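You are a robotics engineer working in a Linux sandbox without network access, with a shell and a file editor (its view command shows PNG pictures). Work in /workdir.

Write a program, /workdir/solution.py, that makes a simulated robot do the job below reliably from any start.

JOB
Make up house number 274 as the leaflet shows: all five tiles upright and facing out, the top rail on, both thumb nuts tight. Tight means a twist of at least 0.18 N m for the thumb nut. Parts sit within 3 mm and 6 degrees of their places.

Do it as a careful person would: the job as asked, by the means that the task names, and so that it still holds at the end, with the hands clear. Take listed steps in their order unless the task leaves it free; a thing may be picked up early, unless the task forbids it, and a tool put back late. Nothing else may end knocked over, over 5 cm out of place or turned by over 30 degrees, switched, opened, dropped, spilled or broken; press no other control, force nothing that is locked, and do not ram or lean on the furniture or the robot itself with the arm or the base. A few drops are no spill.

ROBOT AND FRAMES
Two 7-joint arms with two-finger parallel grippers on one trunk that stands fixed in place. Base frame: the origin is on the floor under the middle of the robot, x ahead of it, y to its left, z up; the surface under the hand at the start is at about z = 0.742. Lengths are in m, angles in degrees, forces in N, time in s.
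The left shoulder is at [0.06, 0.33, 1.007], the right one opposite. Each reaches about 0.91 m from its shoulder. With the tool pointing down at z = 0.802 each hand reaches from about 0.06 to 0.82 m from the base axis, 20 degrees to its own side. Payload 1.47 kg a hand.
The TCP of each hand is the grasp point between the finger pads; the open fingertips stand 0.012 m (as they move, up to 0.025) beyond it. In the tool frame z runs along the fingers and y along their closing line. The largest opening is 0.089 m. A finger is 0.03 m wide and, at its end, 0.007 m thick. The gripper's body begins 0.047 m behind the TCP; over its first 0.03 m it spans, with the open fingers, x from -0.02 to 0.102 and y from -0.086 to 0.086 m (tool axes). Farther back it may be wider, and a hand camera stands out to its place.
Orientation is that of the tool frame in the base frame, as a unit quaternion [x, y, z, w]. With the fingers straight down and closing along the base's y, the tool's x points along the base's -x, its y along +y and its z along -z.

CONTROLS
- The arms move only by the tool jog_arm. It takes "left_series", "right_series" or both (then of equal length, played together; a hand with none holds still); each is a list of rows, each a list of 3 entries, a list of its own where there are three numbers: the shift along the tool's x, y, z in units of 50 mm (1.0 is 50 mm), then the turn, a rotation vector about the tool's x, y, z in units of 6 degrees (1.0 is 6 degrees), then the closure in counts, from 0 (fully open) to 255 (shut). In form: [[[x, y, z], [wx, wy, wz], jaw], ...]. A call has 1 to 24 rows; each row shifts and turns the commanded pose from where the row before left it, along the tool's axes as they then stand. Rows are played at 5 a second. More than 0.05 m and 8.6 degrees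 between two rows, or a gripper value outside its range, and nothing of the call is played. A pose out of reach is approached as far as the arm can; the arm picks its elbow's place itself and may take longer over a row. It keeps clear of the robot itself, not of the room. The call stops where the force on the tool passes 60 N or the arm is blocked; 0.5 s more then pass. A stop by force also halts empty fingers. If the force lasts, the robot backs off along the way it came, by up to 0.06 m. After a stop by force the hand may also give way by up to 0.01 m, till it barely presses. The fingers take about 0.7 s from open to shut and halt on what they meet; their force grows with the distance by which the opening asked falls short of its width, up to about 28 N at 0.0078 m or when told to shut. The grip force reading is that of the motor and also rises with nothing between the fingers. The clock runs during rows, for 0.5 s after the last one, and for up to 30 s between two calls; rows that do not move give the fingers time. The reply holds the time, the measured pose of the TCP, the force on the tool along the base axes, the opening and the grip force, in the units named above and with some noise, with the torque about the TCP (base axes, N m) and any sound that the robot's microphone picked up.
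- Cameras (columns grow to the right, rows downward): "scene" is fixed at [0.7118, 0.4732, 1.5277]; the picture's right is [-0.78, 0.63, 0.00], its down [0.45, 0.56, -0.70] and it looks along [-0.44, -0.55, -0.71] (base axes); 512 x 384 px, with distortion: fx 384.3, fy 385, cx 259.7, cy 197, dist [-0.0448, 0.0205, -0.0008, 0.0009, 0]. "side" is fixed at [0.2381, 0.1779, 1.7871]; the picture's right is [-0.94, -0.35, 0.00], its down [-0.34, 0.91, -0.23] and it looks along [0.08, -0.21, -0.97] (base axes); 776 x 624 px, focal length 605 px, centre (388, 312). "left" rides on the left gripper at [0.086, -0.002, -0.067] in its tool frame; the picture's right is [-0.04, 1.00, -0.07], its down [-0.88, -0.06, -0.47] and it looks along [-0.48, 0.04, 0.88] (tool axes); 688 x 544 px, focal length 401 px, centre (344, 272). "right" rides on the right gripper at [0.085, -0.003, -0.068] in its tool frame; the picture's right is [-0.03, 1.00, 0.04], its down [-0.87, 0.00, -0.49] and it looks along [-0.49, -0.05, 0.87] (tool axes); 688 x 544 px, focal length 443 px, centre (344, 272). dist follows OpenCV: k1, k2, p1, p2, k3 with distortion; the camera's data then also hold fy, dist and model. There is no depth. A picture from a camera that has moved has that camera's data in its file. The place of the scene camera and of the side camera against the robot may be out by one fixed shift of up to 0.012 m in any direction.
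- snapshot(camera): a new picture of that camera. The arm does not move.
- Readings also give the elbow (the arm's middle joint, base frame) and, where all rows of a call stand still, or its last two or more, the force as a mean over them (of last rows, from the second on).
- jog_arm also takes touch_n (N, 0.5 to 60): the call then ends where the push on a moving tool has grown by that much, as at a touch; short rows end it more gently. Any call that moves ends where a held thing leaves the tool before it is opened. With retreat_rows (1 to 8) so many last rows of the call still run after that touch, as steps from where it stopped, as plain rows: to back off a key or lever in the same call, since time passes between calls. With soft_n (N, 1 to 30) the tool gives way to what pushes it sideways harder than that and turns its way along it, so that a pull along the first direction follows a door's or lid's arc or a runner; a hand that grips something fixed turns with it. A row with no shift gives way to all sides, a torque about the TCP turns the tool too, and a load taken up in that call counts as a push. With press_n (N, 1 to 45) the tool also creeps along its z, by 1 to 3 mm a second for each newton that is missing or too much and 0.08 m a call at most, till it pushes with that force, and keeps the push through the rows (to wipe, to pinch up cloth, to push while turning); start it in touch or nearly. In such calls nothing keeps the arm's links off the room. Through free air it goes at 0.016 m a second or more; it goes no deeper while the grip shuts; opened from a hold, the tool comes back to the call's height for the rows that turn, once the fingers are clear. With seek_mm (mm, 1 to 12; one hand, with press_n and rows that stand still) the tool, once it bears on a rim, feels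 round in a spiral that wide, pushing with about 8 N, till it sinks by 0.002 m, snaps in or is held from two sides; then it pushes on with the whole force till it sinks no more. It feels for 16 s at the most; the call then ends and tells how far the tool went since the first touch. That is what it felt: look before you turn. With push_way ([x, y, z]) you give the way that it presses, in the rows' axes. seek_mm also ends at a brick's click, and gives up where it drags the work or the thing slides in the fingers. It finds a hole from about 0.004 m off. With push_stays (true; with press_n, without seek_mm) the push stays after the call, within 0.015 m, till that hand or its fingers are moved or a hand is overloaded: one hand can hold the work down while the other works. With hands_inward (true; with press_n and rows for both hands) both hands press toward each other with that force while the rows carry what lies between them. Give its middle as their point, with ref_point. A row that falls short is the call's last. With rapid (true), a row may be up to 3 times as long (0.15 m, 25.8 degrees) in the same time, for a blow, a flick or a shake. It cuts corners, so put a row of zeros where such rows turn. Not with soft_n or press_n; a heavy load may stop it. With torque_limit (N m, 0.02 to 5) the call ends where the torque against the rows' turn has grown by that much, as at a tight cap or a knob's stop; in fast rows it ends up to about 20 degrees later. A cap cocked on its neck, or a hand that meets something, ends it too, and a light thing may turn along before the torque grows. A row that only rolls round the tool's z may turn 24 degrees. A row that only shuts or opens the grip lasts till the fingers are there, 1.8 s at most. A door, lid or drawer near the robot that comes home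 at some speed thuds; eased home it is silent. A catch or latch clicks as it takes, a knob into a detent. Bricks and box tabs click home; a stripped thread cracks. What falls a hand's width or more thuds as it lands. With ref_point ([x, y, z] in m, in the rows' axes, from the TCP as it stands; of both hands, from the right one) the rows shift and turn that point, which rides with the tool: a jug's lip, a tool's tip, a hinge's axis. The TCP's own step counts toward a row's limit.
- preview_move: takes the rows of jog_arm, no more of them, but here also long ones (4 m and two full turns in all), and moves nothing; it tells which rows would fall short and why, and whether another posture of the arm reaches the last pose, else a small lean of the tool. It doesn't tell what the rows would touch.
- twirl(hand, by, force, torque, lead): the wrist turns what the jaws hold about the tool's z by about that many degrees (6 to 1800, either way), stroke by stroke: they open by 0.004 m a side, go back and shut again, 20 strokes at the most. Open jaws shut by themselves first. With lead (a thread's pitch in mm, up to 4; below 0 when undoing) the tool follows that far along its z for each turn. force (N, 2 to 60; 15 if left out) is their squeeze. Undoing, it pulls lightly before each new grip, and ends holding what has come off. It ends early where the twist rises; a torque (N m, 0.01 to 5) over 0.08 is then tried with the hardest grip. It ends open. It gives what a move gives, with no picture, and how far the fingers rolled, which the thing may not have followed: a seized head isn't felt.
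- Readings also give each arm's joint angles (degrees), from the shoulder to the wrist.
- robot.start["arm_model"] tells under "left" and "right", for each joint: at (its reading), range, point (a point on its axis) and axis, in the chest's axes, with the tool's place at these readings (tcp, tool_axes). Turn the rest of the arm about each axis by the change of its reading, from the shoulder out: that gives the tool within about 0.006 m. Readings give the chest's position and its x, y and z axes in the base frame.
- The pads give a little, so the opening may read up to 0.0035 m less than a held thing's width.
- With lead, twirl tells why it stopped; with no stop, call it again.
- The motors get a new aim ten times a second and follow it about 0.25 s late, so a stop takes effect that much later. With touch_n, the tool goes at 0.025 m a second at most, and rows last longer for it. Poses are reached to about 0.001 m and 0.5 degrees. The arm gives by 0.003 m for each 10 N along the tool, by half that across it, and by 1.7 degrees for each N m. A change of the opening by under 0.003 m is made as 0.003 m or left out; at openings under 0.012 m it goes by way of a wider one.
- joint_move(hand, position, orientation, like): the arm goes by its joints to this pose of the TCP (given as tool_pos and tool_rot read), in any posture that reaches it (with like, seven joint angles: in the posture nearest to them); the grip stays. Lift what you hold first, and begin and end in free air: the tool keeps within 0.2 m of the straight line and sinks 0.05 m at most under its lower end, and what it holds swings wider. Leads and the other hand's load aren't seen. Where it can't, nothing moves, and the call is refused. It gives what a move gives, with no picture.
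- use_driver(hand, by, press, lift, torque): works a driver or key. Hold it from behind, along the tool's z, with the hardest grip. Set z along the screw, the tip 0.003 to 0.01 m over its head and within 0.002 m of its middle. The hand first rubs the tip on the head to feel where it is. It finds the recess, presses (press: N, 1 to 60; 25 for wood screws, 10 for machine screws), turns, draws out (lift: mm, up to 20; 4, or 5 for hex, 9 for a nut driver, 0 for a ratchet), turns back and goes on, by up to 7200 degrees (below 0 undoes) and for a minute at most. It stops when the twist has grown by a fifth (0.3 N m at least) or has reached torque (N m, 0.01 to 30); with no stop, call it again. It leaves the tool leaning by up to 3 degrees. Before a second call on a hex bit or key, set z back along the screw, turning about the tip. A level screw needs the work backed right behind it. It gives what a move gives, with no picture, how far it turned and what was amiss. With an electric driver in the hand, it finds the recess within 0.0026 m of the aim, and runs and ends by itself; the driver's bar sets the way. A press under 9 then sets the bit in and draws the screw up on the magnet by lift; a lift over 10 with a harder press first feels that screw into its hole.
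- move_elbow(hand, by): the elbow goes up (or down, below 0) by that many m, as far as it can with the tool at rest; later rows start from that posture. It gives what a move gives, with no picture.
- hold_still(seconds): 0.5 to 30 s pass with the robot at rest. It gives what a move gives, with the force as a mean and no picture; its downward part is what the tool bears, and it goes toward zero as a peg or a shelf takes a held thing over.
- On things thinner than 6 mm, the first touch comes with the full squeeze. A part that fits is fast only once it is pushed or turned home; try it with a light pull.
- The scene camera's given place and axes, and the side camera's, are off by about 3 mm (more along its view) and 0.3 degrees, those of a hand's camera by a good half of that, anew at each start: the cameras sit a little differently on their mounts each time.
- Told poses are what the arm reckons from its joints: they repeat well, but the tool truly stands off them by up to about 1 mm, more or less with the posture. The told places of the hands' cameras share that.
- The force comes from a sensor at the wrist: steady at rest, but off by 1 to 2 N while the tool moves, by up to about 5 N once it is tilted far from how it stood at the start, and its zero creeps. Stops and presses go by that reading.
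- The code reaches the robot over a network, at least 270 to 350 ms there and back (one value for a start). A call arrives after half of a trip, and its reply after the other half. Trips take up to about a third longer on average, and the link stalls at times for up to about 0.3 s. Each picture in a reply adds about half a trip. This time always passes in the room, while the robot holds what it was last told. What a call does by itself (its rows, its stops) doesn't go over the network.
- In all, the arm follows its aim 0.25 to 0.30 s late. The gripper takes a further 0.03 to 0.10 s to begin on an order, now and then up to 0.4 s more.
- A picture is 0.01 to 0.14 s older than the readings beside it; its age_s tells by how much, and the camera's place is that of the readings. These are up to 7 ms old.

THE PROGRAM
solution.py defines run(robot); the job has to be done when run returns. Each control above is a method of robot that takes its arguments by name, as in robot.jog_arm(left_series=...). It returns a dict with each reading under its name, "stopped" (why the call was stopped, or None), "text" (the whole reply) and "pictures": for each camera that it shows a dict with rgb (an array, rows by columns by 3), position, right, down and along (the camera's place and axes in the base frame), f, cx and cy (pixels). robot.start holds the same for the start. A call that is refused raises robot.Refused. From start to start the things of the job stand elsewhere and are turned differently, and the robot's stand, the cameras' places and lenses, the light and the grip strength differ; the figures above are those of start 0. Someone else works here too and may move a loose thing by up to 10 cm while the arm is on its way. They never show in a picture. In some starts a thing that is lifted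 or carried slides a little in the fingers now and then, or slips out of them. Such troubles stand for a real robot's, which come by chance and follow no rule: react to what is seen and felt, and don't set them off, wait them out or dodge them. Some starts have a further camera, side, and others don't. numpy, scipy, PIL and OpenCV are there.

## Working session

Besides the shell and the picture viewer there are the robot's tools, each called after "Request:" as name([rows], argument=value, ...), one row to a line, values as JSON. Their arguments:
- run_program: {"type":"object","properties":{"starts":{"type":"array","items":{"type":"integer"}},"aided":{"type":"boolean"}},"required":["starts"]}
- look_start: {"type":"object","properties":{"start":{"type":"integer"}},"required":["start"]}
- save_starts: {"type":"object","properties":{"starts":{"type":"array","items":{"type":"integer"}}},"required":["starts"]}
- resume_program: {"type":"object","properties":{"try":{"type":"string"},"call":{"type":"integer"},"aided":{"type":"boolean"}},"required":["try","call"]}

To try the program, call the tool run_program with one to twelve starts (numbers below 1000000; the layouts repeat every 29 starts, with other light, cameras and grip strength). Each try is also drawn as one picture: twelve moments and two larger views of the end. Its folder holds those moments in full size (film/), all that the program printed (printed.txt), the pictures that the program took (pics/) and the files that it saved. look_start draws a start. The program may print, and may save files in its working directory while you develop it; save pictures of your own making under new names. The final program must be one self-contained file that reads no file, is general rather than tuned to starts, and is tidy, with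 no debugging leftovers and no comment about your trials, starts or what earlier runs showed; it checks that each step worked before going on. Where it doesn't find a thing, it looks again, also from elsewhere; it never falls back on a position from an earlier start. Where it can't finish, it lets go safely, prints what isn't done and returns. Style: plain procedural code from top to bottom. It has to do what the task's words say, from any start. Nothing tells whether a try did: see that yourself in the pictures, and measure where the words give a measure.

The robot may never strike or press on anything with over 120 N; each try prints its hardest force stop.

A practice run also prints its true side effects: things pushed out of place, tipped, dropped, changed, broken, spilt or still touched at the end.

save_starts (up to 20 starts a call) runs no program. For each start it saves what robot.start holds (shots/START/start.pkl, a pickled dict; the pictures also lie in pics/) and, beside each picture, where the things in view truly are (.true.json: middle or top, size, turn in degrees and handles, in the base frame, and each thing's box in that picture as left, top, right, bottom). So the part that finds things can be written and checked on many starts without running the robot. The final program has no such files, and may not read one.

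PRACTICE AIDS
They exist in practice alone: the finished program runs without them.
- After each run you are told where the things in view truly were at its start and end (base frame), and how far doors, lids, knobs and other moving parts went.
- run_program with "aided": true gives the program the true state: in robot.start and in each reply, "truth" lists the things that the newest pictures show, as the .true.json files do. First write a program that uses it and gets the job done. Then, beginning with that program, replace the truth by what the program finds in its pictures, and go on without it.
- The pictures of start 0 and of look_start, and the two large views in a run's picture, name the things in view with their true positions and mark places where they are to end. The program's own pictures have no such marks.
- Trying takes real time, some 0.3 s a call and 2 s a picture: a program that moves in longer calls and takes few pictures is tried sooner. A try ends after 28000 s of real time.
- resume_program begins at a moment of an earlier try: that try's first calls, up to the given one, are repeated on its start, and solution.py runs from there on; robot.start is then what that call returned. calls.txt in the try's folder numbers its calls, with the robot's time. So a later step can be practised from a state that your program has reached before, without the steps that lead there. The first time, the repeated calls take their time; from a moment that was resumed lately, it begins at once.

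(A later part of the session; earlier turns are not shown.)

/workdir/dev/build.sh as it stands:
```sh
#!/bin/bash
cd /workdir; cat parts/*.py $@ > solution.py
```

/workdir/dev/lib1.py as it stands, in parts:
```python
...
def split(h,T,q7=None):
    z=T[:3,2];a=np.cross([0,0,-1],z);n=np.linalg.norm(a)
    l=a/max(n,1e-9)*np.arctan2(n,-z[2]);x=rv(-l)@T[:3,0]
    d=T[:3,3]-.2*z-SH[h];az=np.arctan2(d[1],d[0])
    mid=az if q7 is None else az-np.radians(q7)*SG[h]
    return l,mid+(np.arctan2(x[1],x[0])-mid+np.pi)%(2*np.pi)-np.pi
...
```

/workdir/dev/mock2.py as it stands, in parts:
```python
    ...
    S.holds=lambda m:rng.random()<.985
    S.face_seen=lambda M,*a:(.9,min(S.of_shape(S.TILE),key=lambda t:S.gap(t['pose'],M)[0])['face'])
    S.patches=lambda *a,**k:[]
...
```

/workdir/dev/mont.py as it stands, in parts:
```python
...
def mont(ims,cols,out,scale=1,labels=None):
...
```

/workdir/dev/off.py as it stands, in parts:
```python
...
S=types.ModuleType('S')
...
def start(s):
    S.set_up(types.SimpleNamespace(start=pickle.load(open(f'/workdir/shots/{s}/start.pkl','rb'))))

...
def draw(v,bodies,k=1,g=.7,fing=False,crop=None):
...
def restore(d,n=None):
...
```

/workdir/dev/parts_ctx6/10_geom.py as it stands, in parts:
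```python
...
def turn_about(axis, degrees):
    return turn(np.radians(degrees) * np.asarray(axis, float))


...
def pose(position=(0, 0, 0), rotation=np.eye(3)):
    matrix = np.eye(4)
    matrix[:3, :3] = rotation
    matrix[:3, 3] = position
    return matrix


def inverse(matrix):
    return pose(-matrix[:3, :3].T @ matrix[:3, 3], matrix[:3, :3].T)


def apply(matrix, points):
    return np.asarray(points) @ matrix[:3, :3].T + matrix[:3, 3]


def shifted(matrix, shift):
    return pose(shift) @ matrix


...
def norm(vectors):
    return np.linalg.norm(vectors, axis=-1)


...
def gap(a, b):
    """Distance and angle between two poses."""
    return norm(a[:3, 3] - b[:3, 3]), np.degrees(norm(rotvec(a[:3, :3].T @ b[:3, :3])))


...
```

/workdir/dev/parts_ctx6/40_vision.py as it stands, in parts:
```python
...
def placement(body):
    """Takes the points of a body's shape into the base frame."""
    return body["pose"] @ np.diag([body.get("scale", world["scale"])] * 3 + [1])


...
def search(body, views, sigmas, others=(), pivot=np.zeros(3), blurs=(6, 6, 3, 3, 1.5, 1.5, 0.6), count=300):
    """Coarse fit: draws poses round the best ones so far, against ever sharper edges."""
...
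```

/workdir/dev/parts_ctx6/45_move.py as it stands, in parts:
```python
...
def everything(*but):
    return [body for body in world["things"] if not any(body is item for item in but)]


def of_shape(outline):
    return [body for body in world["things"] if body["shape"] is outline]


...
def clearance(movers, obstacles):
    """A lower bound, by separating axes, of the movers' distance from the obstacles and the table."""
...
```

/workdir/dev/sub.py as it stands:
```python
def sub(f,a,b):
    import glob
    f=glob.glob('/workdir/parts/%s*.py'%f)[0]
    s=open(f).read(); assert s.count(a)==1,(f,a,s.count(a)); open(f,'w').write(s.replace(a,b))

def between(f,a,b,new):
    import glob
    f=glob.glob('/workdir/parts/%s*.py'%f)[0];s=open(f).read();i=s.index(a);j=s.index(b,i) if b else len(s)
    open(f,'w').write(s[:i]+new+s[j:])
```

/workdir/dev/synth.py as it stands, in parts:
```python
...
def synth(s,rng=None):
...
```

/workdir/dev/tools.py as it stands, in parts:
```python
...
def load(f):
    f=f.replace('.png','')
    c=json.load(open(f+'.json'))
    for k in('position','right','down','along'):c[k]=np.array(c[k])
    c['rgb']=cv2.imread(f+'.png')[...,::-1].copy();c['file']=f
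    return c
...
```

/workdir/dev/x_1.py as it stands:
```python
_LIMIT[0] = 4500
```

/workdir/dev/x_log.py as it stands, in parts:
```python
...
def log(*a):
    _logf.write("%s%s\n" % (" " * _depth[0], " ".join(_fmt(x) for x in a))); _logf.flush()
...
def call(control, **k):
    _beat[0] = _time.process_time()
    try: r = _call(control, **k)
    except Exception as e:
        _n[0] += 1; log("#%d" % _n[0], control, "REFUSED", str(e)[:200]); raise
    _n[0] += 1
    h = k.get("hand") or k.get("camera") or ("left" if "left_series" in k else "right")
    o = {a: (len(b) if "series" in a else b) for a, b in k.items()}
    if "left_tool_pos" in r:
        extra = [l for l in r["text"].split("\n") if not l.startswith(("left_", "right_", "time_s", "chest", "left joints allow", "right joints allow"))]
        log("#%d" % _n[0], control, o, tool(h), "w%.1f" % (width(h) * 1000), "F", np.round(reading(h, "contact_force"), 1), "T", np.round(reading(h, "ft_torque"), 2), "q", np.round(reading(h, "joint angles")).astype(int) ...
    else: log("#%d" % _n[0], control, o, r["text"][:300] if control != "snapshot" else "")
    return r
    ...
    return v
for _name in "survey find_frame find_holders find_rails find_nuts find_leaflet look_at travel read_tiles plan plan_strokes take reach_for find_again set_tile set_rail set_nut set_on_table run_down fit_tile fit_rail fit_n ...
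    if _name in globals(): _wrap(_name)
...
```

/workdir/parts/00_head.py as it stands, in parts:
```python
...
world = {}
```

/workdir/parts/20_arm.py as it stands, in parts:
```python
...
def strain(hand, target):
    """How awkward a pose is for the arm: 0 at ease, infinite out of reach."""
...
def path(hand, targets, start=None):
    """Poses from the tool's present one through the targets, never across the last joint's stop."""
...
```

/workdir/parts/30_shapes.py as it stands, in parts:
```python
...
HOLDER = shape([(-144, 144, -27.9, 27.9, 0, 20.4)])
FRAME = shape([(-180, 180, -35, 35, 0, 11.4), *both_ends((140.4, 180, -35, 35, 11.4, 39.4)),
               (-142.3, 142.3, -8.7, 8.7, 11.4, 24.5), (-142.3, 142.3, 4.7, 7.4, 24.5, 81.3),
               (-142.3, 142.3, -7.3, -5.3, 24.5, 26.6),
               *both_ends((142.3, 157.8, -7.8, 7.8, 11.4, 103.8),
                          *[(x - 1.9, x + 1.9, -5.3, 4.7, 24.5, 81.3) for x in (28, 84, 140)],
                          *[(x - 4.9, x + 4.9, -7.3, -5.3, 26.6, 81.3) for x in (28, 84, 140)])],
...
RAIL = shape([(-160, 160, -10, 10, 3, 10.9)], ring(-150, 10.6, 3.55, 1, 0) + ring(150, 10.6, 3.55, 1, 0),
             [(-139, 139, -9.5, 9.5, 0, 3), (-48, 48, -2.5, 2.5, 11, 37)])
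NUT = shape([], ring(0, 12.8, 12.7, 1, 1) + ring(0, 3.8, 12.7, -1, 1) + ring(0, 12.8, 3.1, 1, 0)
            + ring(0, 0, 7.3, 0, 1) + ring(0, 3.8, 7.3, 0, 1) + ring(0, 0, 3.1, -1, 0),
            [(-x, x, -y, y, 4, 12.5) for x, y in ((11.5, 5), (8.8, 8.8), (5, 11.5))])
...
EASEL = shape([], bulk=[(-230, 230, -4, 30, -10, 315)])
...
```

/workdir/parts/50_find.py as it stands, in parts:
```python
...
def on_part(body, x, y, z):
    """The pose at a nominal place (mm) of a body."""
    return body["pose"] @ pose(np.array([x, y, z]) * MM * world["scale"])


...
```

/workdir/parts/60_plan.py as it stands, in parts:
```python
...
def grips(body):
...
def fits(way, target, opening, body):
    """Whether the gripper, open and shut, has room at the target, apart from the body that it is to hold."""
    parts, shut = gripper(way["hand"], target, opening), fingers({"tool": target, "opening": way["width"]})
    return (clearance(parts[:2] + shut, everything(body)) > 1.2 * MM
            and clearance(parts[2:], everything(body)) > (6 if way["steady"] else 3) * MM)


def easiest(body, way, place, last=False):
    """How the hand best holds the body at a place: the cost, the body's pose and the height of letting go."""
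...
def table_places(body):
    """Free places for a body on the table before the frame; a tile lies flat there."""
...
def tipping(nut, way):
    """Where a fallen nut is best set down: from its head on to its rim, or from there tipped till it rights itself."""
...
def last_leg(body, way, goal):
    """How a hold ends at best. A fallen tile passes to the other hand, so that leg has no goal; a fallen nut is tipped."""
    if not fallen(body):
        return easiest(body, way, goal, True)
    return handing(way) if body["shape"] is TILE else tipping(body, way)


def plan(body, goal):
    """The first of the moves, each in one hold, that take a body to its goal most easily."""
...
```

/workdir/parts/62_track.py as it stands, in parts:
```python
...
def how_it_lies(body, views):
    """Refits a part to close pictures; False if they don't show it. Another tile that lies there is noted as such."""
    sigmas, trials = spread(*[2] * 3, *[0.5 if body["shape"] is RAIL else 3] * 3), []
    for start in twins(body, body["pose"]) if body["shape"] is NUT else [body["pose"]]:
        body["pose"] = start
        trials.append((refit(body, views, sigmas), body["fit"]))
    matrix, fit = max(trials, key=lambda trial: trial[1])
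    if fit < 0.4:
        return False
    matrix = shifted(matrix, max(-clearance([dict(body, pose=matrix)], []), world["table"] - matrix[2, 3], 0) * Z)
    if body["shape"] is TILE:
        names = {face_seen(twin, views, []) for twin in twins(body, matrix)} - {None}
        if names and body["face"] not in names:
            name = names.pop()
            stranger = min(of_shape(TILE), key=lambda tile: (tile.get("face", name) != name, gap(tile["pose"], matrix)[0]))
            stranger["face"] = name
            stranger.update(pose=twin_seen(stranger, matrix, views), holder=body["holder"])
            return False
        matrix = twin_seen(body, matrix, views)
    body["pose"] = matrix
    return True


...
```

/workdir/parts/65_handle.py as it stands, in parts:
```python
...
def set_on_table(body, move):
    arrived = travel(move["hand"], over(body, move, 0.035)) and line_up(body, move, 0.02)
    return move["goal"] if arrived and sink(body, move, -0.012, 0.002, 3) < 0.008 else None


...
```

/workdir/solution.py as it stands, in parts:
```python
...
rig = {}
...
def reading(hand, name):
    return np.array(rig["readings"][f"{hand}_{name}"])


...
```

View /workdir/pics/m.png

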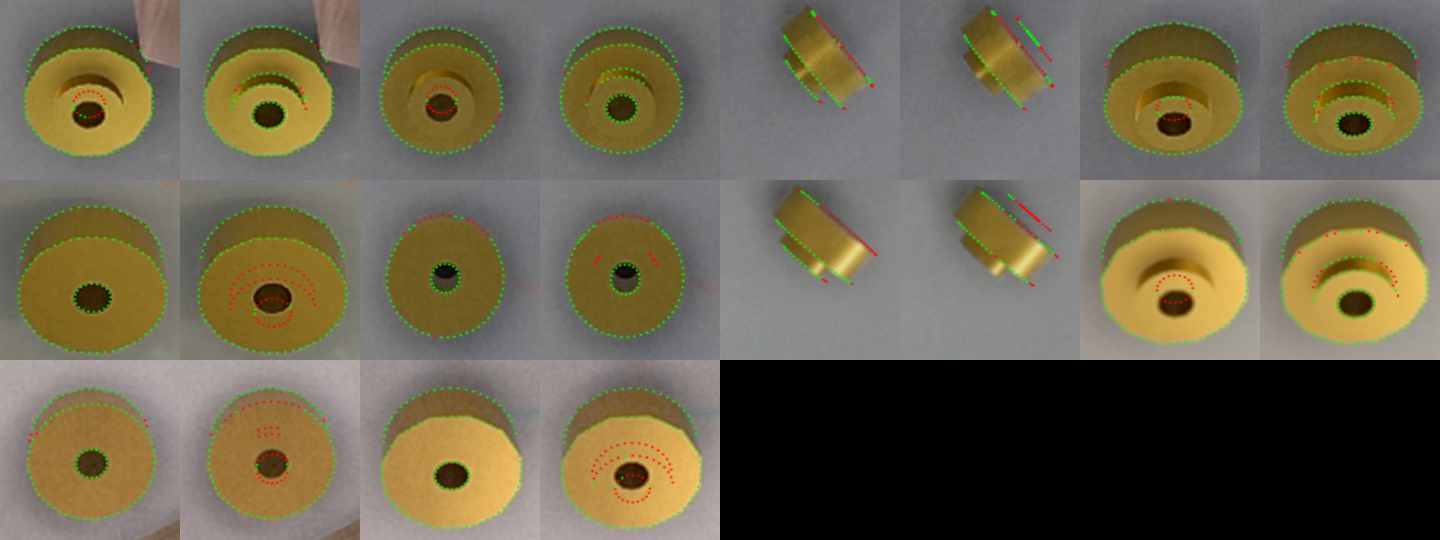

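```bash
cd /workdir && cat dev/synth.py | head -30; cat > dev/t25.py <<'E'
"planner on fallen nuts at random places"
from synth import *
cv2.setNumThreads(1)
for a in sys.argv[1:]:
    s=int(a);synth(s);rng=np.random.default_rng(s);o=[]
    for tilt,h in ((180,.0128),(90,.0126),(90,.0126)):
        b=S.of_shape(S.NUT)[0]
        for _ in range(50):
            b['pose']=S.pose(S.on_part(S.world['frame'],rng.uniform(-250,250),rng.uniform(-280,40),0)[:3,3]+h*S.world['scale']*S.Z,S.turn_about(S.Z,rng.uniform(0,360))@S.turn_about(S.X,tilt)@S.turn_about(S.Z,rng.uniform(0,360)))
            if S.clearance([dict(b,pose=S.shifted(b['pose'],.005*S.Z))],S.everything(b))>.001:break
        t=time.time();m=S.plan(b,S.on_part(S.world['frame'],150,0,112))
        if m['cost']==np.inf:o.append('%d NONE(c%.0f) %ds'%(tilt,1000*S.clearance([dict(b,pose=S.shifted(b['pose'],.011*S.Z))],S.everything(b)),time.time()-t));continue
        A,B=m['start']@m['hold'],m['goal']@m['hold']
        o.append('%d %s c%.0f l%d>%d cant%d %ds'%(tilt,m['hand'][0],m['cost']-14,*(np.degrees(np.arcsin(T[2,0])) for T in (A,B)),np.degrees(np.arcsin(A[2,1])),time.time()-t))
    print(s,' | '.join(o),flush=True)
E
nproc; (for s in "0 3" "5 8" "12 15" "19 21"; do timeout 500 python3 dev/t25.py $s & done; wait)
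```

```text
from off import *
FAR={12:None,18:'011_start47',19:'011_start48',21:'011_start50',28:'010_start28'}
def synth(s,rng=None):
    "world from the truth files; with rng the tiles are shuffled and turned"
    T=things(s) if s>10 else [t for f in glob.glob(f'shots/{s}/pics/*.true.json') for t in json.load(open(f))['things']]
    T=list({(t['name'],tuple(t['centre'])):t for t in T}.values())
    get=lambda k:[t for t in T if k in t['name']]
    c='dev/cache/w%d.pkl'%s
    runs=[d for d in sorted(glob.glob('runs/*start*')) if int(d.split('start')[-1].split('_')[0])%29==s and os.path.exists(d+'/meta.pkl') and '<survey [' in open(d+'/log.txt').read()]
    if runs:
        M=pickle.load(open(runs[-1]+'/meta.pkl','rb'));restore(runs[-1],min(n for n in M if len(M[n]['things'])>14))
        if len(S.of_shape(S.FRAME))>1:del S.world['things'][1]
    else:
        if not get('frame') or len(get('holder'))<2 or not get('rail'):return False
        start(s);f=get('frame')[0];k=f['size'][0]/.316;z=f['foot_top_z'][0]-.012*k;S.world.update(scale=k,table=z)
        B=lambda sh,t:dict(shape=sh,pose=S.facing_robot(body(sh,*t['centre'][:2],t['yaw'])['pose']))
        W=S.world['things'];S.world['frame']=B(S.FRAME,f);W+=[S.world['frame']]
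        for t in get('leaflet'):
            P=B(S.EASEL,t)['pose']@S.pose([0,-.075,.005],S.turn_about(S.X,-30));W+=[dict(shape=S.EASEL,scale=t['size'][0]/.42,pose=P)]
        W+=[B(S.HOLDER,t) for t in get('holder')[:2]]
        W+=[dict(shape=S.TILE,pose=S.on_part(h,x,0,47),holder=h) for h in S.of_shape(S.HOLDER) for x in S.SLOTS]
        W+=[B(S.RAIL,get('rail')[0])]+[B(S.NUT,t) for t in get('thumb nut')[:2]]
    rng=rng or np.random.default_rng(s)
    for t,f in zip(S.of_shape(S.TILE),rng.permutation(['sprig','sprig','2','7','4','1','5','9'])):
        t['face']=str(f)
        if rng.random()<.5:t['pose']=S.half_turned(t['pose'])
    return True
if __name__=='__main__':
  for s in range(29):
    if not synth(s):print(s,'--');continue
2
19 180 NONE(c3) 2s | 90 l c2 l14>-35 cant-1 3s | 90 r c1 l-14>35 cant14 3s
0 180 r c8 l-29>59 cant0 2s | 90 r c3 l14>-34 cant17 4s | 90 r c6 l-29>19 cant7 4s
5 180 l c3 l-29>60 cant0 2s | 90 r c2 l14>-34 cant-8 4s | 90 r c2 l0>49 cant6 4s
12 180 NONE(c6) 3s | 90 r c1 l0>49 cant16 5s | 90 l c1 l0>49 cant8 5s
21 180 r c3 l-29>60 cant0 2s | 90 NONE(c11) 3s | 90 l c2 l14>-34 cant0 4s
3 180 r c1 l-29>59 cant0 2s | 90 l c1 l14>-34 cant0 4s | 90 l c4 l14>-34 cant8 3s
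8 180 l c2 l-29>60 cant0 2s | 90 NONE(c11) 3s | 90 NONE(c11) 3s
15 180 r c5 l60>-29 cant0 3s | 90 NONE(c2) 3s | 90 NONE(c11) 2s
```

```bash
cd /workdir && python3 - <<'E'
import re
s=open('dev/t25.py').read()
s=s.replace("        if m['cost']==np.inf:o.append(","""        if m['cost']==np.inf:
            W=[dict(w,hand=h) for w in S.grips(b) for h in S.HANDS]
            o.append('start%d goal%d at %s near %s'%(sum(S.easiest(b,w,b['pose'])[0]<1e9 for w in W),sum(S.tipping(b,w)[0]<1e9 for w in W),np.round((S.inverse(S.world['frame']['pose'])@b['pose'])[:2,3]*1000),sorted((round(1000*min(np.linalg.norm(np.maximum(np.abs(S.apply(np.linalg.inv(S.placement(x)),b['pose'][:3,3])-bx.mean(1))-np.diff(bx)[:,0]/2,0)) for bx in x['shape']['boxes'])),[k for k in 'TILE HOLDER FRAME RAIL NUT EASEL'.split() if getattr(S,k) is x['shape']][0]) for x in S.everything(b))[:2]))
        if m['cost']==np.inf:o.append(""")
open('dev/t25.py','w').write(s)
E
(for s in "8 12 19" "15 21"; do timeout 500 python3 dev/t25.py $s & done; wait)
```

```text
8 180 l c2 l-29>60 cant0 0s | start2 goal28 at [ 212. -239.] near [(27, 'HOLDER'), (51, 'TILE')] | 90 NONE(c11) 3s | start0 goal28 at [  60. -140.] near [(24, 'RAIL'), (31, 'HOLDER')] | 90 NONE(c11) 3s
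15 180 r c5 l60>-29 cant0 1s | start0 goal28 at [152.  38.] near [(4, 'FRAME'), (115, 'EASEL')] | 90 NONE(c2) 3s | start26 goal28 at [-117. -153.] near [(40, 'HOLDER'), (64, 'TILE')] | 90 NONE(c11) 4s
21 180 r c3 l-29>60 cant0 1s | start6 goal28 at [235. -65.] near [(57, 'FRAME'), (74, 'EASEL')] | 90 NONE(c11) 2s | 90 l c2 l14>-34 cant0 1s
12 start0 goal4 at [199.  -5.] near [(18, 'FRAME'), (50, 'EASEL')] | 180 NONE(c6) 2s | 90 r c1 l0>49 cant16 2s | 90 l c1 l0>49 cant8 2s
19 start3 goal4 at [-92. -49.] near [(15, 'FRAME'), (52, 'RAIL')] | 180 NONE(c3) 2s | 90 l c2 l14>-35 cant-1 1s | 90 r c1 l-14>35 cant14 1s
```

```bash
cd /workdir && python3 - <<'E'
import sys; sys.path.insert(0,'dev')
from sub import sub,between
between('60','def tipping(nut','def last_leg(','''def tipping(nut, way):
    """Where a fallen nut is best set down: from its head on to its rim, or from there tipped till it rights itself.

    If the hold allows neither, the nut is just taken to a freer place.
    """
    spots = table_places(nut)
    for tilt in (90, 180) if nut["pose"][2, 2] < -0.7 else (40, 55, 90):
        places = [shifted(spot, 0.018 * Z) @ pose(rotation=turn_about(Z, yaw) @ turn_about(Y, side * tilt))
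                  for spot in spots for yaw in range(0, 360, 30) for side in (-1, 1)]
        options = [(strain(way["hand"], place @ way["hold"]) + 10 * gap(place, nut["pose"])[0] + tilt / 3, place, 0)
                   for place in places if (place @ way["hold"])[2, 2] < -0.45]
        for option in sorted(options, key=lambda option: option[0])[:40]:
            if fits(way, option[1] @ way["hold"], way["opening"], nut):
                return option
    return np.inf, None, 0


'''.replace('0.018','0.021'))
E
(for s in "8 12 19 0 1" "15 21 2 4 28"; do timeout 500 python3 dev/t25.py $s & done; wait)
```

```text
8 180 l c32 l-29>60 cant0 1s | 90 l c45 l-28>-29 cant-17 2s | start0 goal56 at [  60. -140.] near [(24, 'RAIL'), (31, 'HOLDER')] | 90 NONE(c11) 4s
15 180 r c35 l60>-29 cant0 2s | start0 goal56 at [152.  38.] near [(4, 'FRAME'), (115, 'EASEL')] | 90 NONE(c2) 6s | 90 r c19 l0>-34 cant-5 3s
21 180 r c33 l-29>60 cant0 1s | 90 r c32 l28>30 cant-16 2s | 90 l c15 l14>-34 cant0 2s
12 start0 goal28 at [199.  -5.] near [(18, 'FRAME'), (50, 'EASEL')] | 180 NONE(c6) 6s | 90 r c15 l0>49 cant16 4s | 90 l c15 l0>49 cant8 4s
19 180 l c62 l29>29 cant0 1s | 90 l c15 l14>-35 cant-1 2s | 90 r c15 l-14>35 cant14 2s
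2 180 r c34 l-29>60 cant0 2s | 90 r c14 l14>-35 cant9 4s | start0 goal56 at [-184. -231.] near [(22, 'HOLDER'), (46, 'TILE')] | 90 NONE(c4) 8s
0 180 r c38 l-29>59 cant0 1s | 90 r c16 l14>-34 cant17 2s | 90 r c19 l-29>20 cant7 2s
4 180 l c32 l-29>60 cant0 1s | 90 r c15 l0>50 cant-9 2s | 90 r c14 l0>50 cant-4 2s
1 180 l c32 l-29>59 cant0 1s | 90 l c17 l0>49 cant16 2s | 90 r c14 l0>50 cant-4 1s
28 180 l c61 l15>15 cant0 1s | 90 r c15 l14>-35 cant15 1s | 90 r c14 l0>50 cant-1 1s
```

```bash
cd /workdir && grep -h "<inspect" runs/03*/log.txt | sed -E 's/.*<inspect (\w+) ([A-Z]+).*fit/\1 \2 /' | sort | tr '\n' ';'; echo; dev/h.sh 031_start7 031_start11 | cut -c1-260 | head -60
```

```text
False RAIL 0.10;False RAIL 0.28;False RAIL 0.30;False TILE 0.10;False TILE 0.21;False TILE 0.26;True NUT 0.42;True NUT 0.69;True NUT 0.69;True NUT 0.77;True TILE 0.69;True TILE 0.74;True TILE 0.75;True TILE 0.75;True TILE 0.75;True TILE 0.76;True TILE 0.76;True TILE 0.77;True TILE 0.78;True TILE 0.78;True TILE 0.78;True TILE 0.78;True TILE 0.78;True TILE 0.79;True TILE 0.79;True TILE 0.80;True TILE 0.81;True TILE 0.81;True TILE 0.81;True TILE 0.83;True TILE 0.83;True TILE 0.84;True TILE 0.84;True TILE 0.85;True TILE 0.86;True TILE 0.86;True TILE 0.87;True TILE 0.89;
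== 031_start7 FIND#56(.77)
#58 TILEsprig l y0 l0 w9 s50 s8 homeT(.70)
#77 TILEsprig r y0 l0 w9 deliverF#93(.60) deliverF#93(.60) FIND#119(.78)
#121 TILE2 r y180 l0- w9 s50 s9 homeT(.67)
#144 TILE7 r y180 l0- w9 s50 s8 homeT(.70)
#169 TILE4 r y180 l0- w9 s50 s8 homeT(.69)
#195 RAIL r y0 l0 w22 s7 homeT(.65)
#215 NUT l y0 l0 w27 takeF#221(.01) FIND#244(.01)
#244 NUT l y0 l10 w27 deliverF#255(.81) deliverF#255(.81) FIND#277(.81)
#277 NUT r y0 l10 w27 s12 s7 run_downF#360(.67)
#419 NUT r y0 l0 w27 [#429 ng left the tool; the commanded pose is now the measured one] deliverF#430(.81) deliverF#430(.81) FIND#450(.81)
#450 NUT r y0 l10- w27 [#461 heard: thud|stopped in row 10 ] [#461 ng left the tool; the commanded pose is now the measured one] deliverF#461(.79) deliverF#461(.79) FIND#482(.79)
#482 NUT r y0 l10 w27 s9 s5 homeT(.81) homeT(.82) homeT(.82) homeT(.82) homeT(.81)
== 031_start11
#35 TILEsprig l y180 l0- w8 s43 s8 homeT(.58)
#57 TILEsprig l y0 l10 w8 deliverF#71(.65) deliverF#71(.65) FIND#99(.78)
#99 TILEsprig l y180 l10- w8 s45 s8 homeT(.61)
#121 TILE2 l y180 l20- w8 s62 SHOW#144(.73) s44 s8 homeT(.73)
#157 TILE7 r y0 l20- w8 s58 s45 s9 homeT(.75)
#185 TILE4 r y0 l20- w8 s44 s7 homeT(.65)
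#209 RAIL r y0 l0 w19 deliverF#221(.77) deliverF#221(.77)
#300 NUT l y0 l0 w24 deliverF#311(.82) deliverF#311(.82) FIND#333(.82)
#333 NUT r y0 l0 w24 s5 s4 s4 SHOW#374(.59) s4 s5 s4 SHOW#405(.56) s4 s4 s4 SHOW#435(.71) s4 s4 s4 deliverF#460(.60) [#465 ng left the tool; the commanded pose is now the measured one] s2
#467 NUT r y0 l10- w24 takeF#469(.62) FIND#490(.62)
#490 NUT r y0 l10 w24 s4 s5 s4 SHOW#530(.64) [#531 heard: thud|stopped in row 13 ] [#531 ng left the tool; the commanded pose is now the measured one] deliverF#531(.64) deliverF#531(.64) FIND#559(.77)
#559 NUT l y0 l60 w24 s5 [#583 r the other arm); the commanded pose is now the measured one] s2 run_downF#594(.06) FIND#614(.06)
#614 NUT r y0 l20- w24 s4 s5 s4 SHOW#655(.70) s5 s5 s5 SHOW#686(.71) s5 s5 s4 SHOW#717(.72) s5 s4 s4 deliverF#745(.57) s-3
#752 NUT l y0 l10 w24 s4 s4 s4 SHOW#795(.61) s5 s5 s5 [#823 heard: thud|stops so far: 1|st] [#823 ng left the tool; the commanded pose is now the measured one] SHOW#823(.62) deliverF#823(.62) deliverF#823(.62) FIND#845(.62)
#845 NUT l y0 l10- w24 s5 s4 s5 SHOW#885(.55) s5 s5 s4 SHOW#915(.53) s4 s5 s5 SHOW#944(.55) s6 s4 s5 deliverF#971(.81) s0
#977 NUT r y0 l20 w24 s5 s4 s4 SHOW#1025(.60) s4 s4 s5 SHOW#1063(.59) s5 s5 s4 SHOW#1099(.61) s5 s6 s5 deliverF#1132(.74) s-0
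#1138 NUT l y0 l20 w24 takeF#1146(.02) FIND#1171(.02)
#1171 NUT l y0 l20- w24 s5 s4 s5 SHOW#1212(.00) s5 s5 s5 SHOW#1241(.00) s5 s4 s5 SHOW#1271(.63) s6 s5 s5 deliverF#1298(.66) s2
#1305 NUT r y0 l30- w24 s5 s5 s5 SHOW#1349(.64) s5 s5 s5 SHOW#1380(.62) s5 s5 s5 SHOW#1411(.56) s5 s4 s5 deliverF#1438(.75) s-0
#1444 NUT l y0 l30- w24 [#1457 ng left the tool; the commanded pose is now the measured one] deliverF#1457(.75) deliverF#1457(.75) FIND#1481(.75)
#1481 NUT r y0 l30 w24 s4 s4 s5 SHOW#1522(.75) s5 s4 s4 SHOW#1553(.76) s5 s5 s5 SHOW#1585(.76) s4 s5 s4 deliverF#1615(.73) s-0
#1623 NUT l y0 l30 w24 s5 s5 s5 SHOW#1666(.61) s5 s4 [#1686 ng left the tool; the commanded pose is now the measured one] deliverF#1686(.75) deliverF#1686(.75) FIND#1708(.75)
#1708 NUT r y0 l50 w24 s5 s5 s4 SHOW#1753(.55) s5 s5 s5
```

```bash
cd /workdir && dev/h.sh 031_start16 | cut -c1-220 | tail -5; grep TRUTH runs/031_start16/log.txt | tail -1; tail -25 runs/031_start16/printed.txt | cut -c1-250; python3 - <<'E'
import pickle
M=pickle.load(open('/workdir/runs/031_start16/meta.pkl','rb'));print(list(M)[-16:])
E
```

```text
#199 RAIL r y0 l0 w19 [#209 heard: thud] deliverF#210(.65) deliverF#210(.65) FIND#231(.65)
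#231 RAIL r y0 l15- w19 s18 s18 s5 homeT(.42)
#263 NUT l y0 l0 w24 [#279 heard: thud] deliverF#280(.77) deliverF#280(.77) FIND#307(.69)
#309 NUT r y0 l0 w24 deliverF#320(.75) deliverF#320(.75) FIND#341(.75)
#341 NUT r y0 l10- w24 s5 s2 homeT(.76) homeT(.76) homeT(.75)
  TRUTH top rail [0.603, -0.087, 0.861] y92.0; thumb nut [0.517, 0.173, 0.757] y61.0; thumb nut [0.608, -0.233, 0.861] y-119.0
s0 ok
s4 ok
2 ok
7 ok
4 ok
rail ok
n0 FAILED no hand can take it to its place
n1 ok
recheck [([0.608, -0.233, 0.861], -119.0), True, ([0.608, -0.233, 0.861], -119.0)]
chk ok
[341, 344, 346, 348, 353, 355, 357, 368, 370, 372, 403, 405, 407, 409, 411, 423]
```

```bash
cd /workdir && cat > /tmp/v.py <<'E'
import sys; sys.path.insert(0,'/workdir/dev')
from off import *
d='runs/031_start16';ims=[]
for n in (344,368,403,423):
    v=restore(d,n);b=min(S.of_shape(S.NUT),key=lambda b:b['pose'][1,3]);ims.append(draw(v,[],2,.7,False,(b['pose'][:3,3],(260,260))))
mont(ims,4,'pics/m.png',1)
E
python3 /tmp/v.py
```

```text
(no output)
```

View /workdir/pics/m.png

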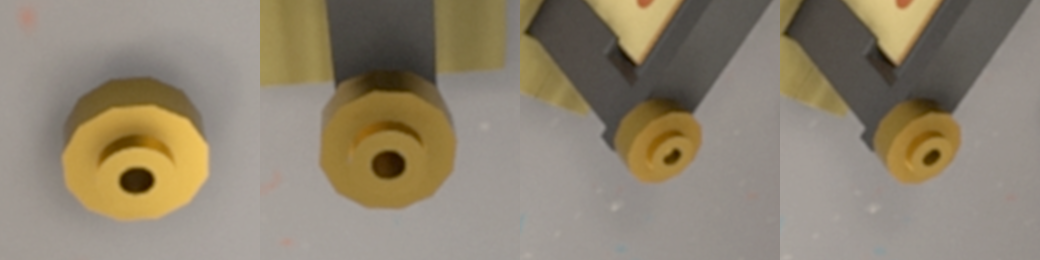

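```bash
cd /workdir
cat > dev/t26.py <<'E'
"first close view of each nut in all runs"
from off import *
import re
ims=[]
for d in sorted(glob.glob('runs/02[1-79]*')+glob.glob('runs/031*')):
    if not os.path.exists(d+'/meta.pkl'):continue
    L=open(d+'/log.txt').read()
    for m in re.finditer('>fit_nut',L):
        t=L[m.end():];k=re.search(r'#(\d+) snapshot',t);p=re.search(r'>reach_for NUT<(\S+) (\S+) (\S+) y',t)
        if not(k and p) or p.start()>k.start():continue
        try:v=restore(d,int(k[1]))
        except Exception as e:continue
        ims.append(draw(v,[],1,.7,False,(np.array(list(map(float,p.groups())))/1000+.008*S.Z,(100,100))))
print(len(ims));mont(ims,14,'pics/m.png',1)
E
python3 dev/t26.py; python3 - <<'E'
import json,glob
ks=set()
for f in glob.glob('/workdir/shots/*/pics/*.true.json'):
    for t in json.load(open(f))['things']:
        if 'thumb nut' in t['name']: ks.add(tuple(sorted(t))); last=t
print(ks,last)
E
```

```text
58
{('centre', 'foot_top_z', 'name', 'size', 'tilt', 'yaw'), ('box', 'centre', 'foot_top_z', 'name', 'size', 'tilt', 'yaw')} {'name': 'thumb nut', 'centre': [0.461, -0.744, 0.755], 'size': [0.027, 0.027, 0.013], 'yaw': 77.0, 'tilt': 0, 'foot_top_z': [0.748, 0.762]}
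```

View /workdir/pics/m.png

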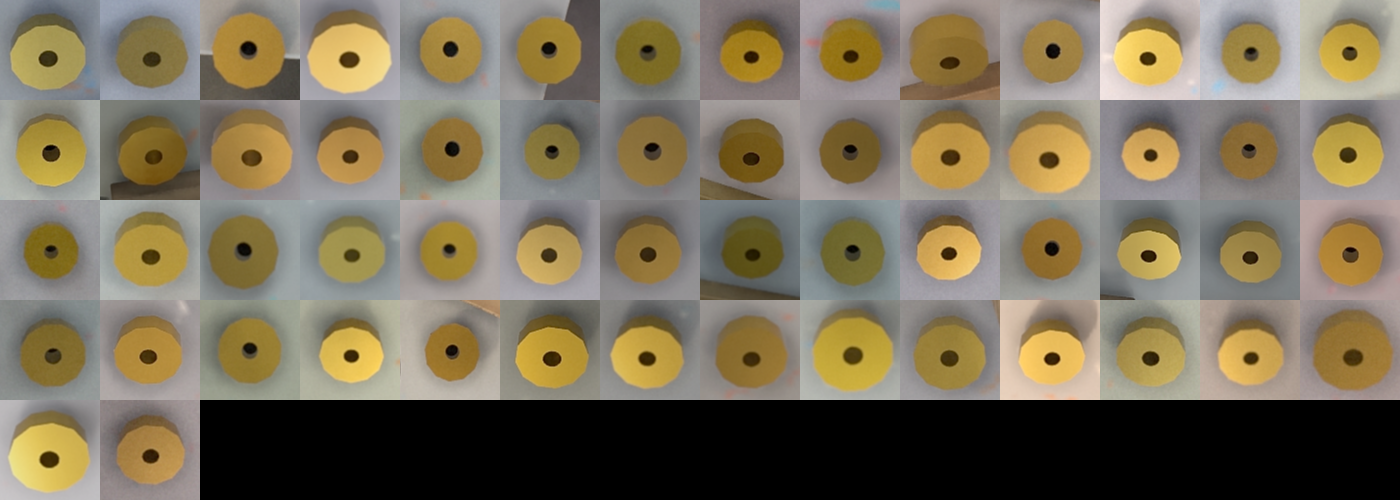

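```bash
cd /workdir && python3 - <<'E'
import sys; sys.path.insert(0,'dev')
from sub import sub,between
sub('65','-0.012, 0.002, 3)','-0.02, 0.002, 3)')
sub('62','    if fit < 0.4:','    if fit < 0.5:')
s=open('dev/mock2.py').read()
s=s.replace("S.face_seen=lambda M,*a:(.9,min(S.of_shape(S.TILE),key=lambda t:S.gap(t['pose'],M)[0])['face'])","S.likenesses=lambda M,*a:{min(S.of_shape(S.TILE),key=lambda t:S.gap(t['pose'],M)[0])['face']:.9}\n    S.torque_about=lambda h,c:rng.uniform(0,.33)*(S.rig[h]['opening']==0)")
open('dev/mock2.py','w').write(s)
s=open('dev/x_log.py').read()
s=s.replace("is_home push_home","is_home tighten push_home").replace('''"T", np.round(reading(h, "ft_torque"), 2)''','''"T", np.round(reading(h, "ft_torque"), 3)''')
open('dev/x_log.py','w').write(s)
E
(timeout 550 python3 dev/mock2.py 1 3 & timeout 550 python3 dev/mock2.py 4 6; wait); bash dev/build.sh dev/x_log.py dev/x_1.py; grep -c while solution.py; python3 -m pyflakes solution.py 2>&1 | head
```

```text
Done: the five tiles and the rail are in place, and both nuts are tight.
{'set_tile': 5, 'is_home': 8, 'set_rail': 1, 'set_nut': 2, 'run_down': 2, 'clear_away': 1}
Done: the five tiles and the rail are in place, and both nuts are tight.
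{'set_tile': 7, 'is_home': 8, 'show': 3, 'set_rail': 1, 'set_aside': 1, 'set_on_table': 1, 'set_nut': 3, 'run_down': 2, 'clear_away': 1}
Done: the five tiles and the rail are in place, and both nuts are tight.
{'set_tile': 10, 'is_home': 16, 'set_rail': 2, 'set_nut': 4, 'run_down': 4, 'clear_away': 2, 'find_again': 1}
Done: the five tiles and the rail are in place, and both nuts are tight.
{'set_tile': 14, 'is_home': 16, 'show': 5, 'set_rail': 2, 'set_aside': 3, 'set_on_table': 1, 'set_nut': 7, 'run_down': 4, 'clear_away': 2}
0
python3.13: No module named pyflakes
```

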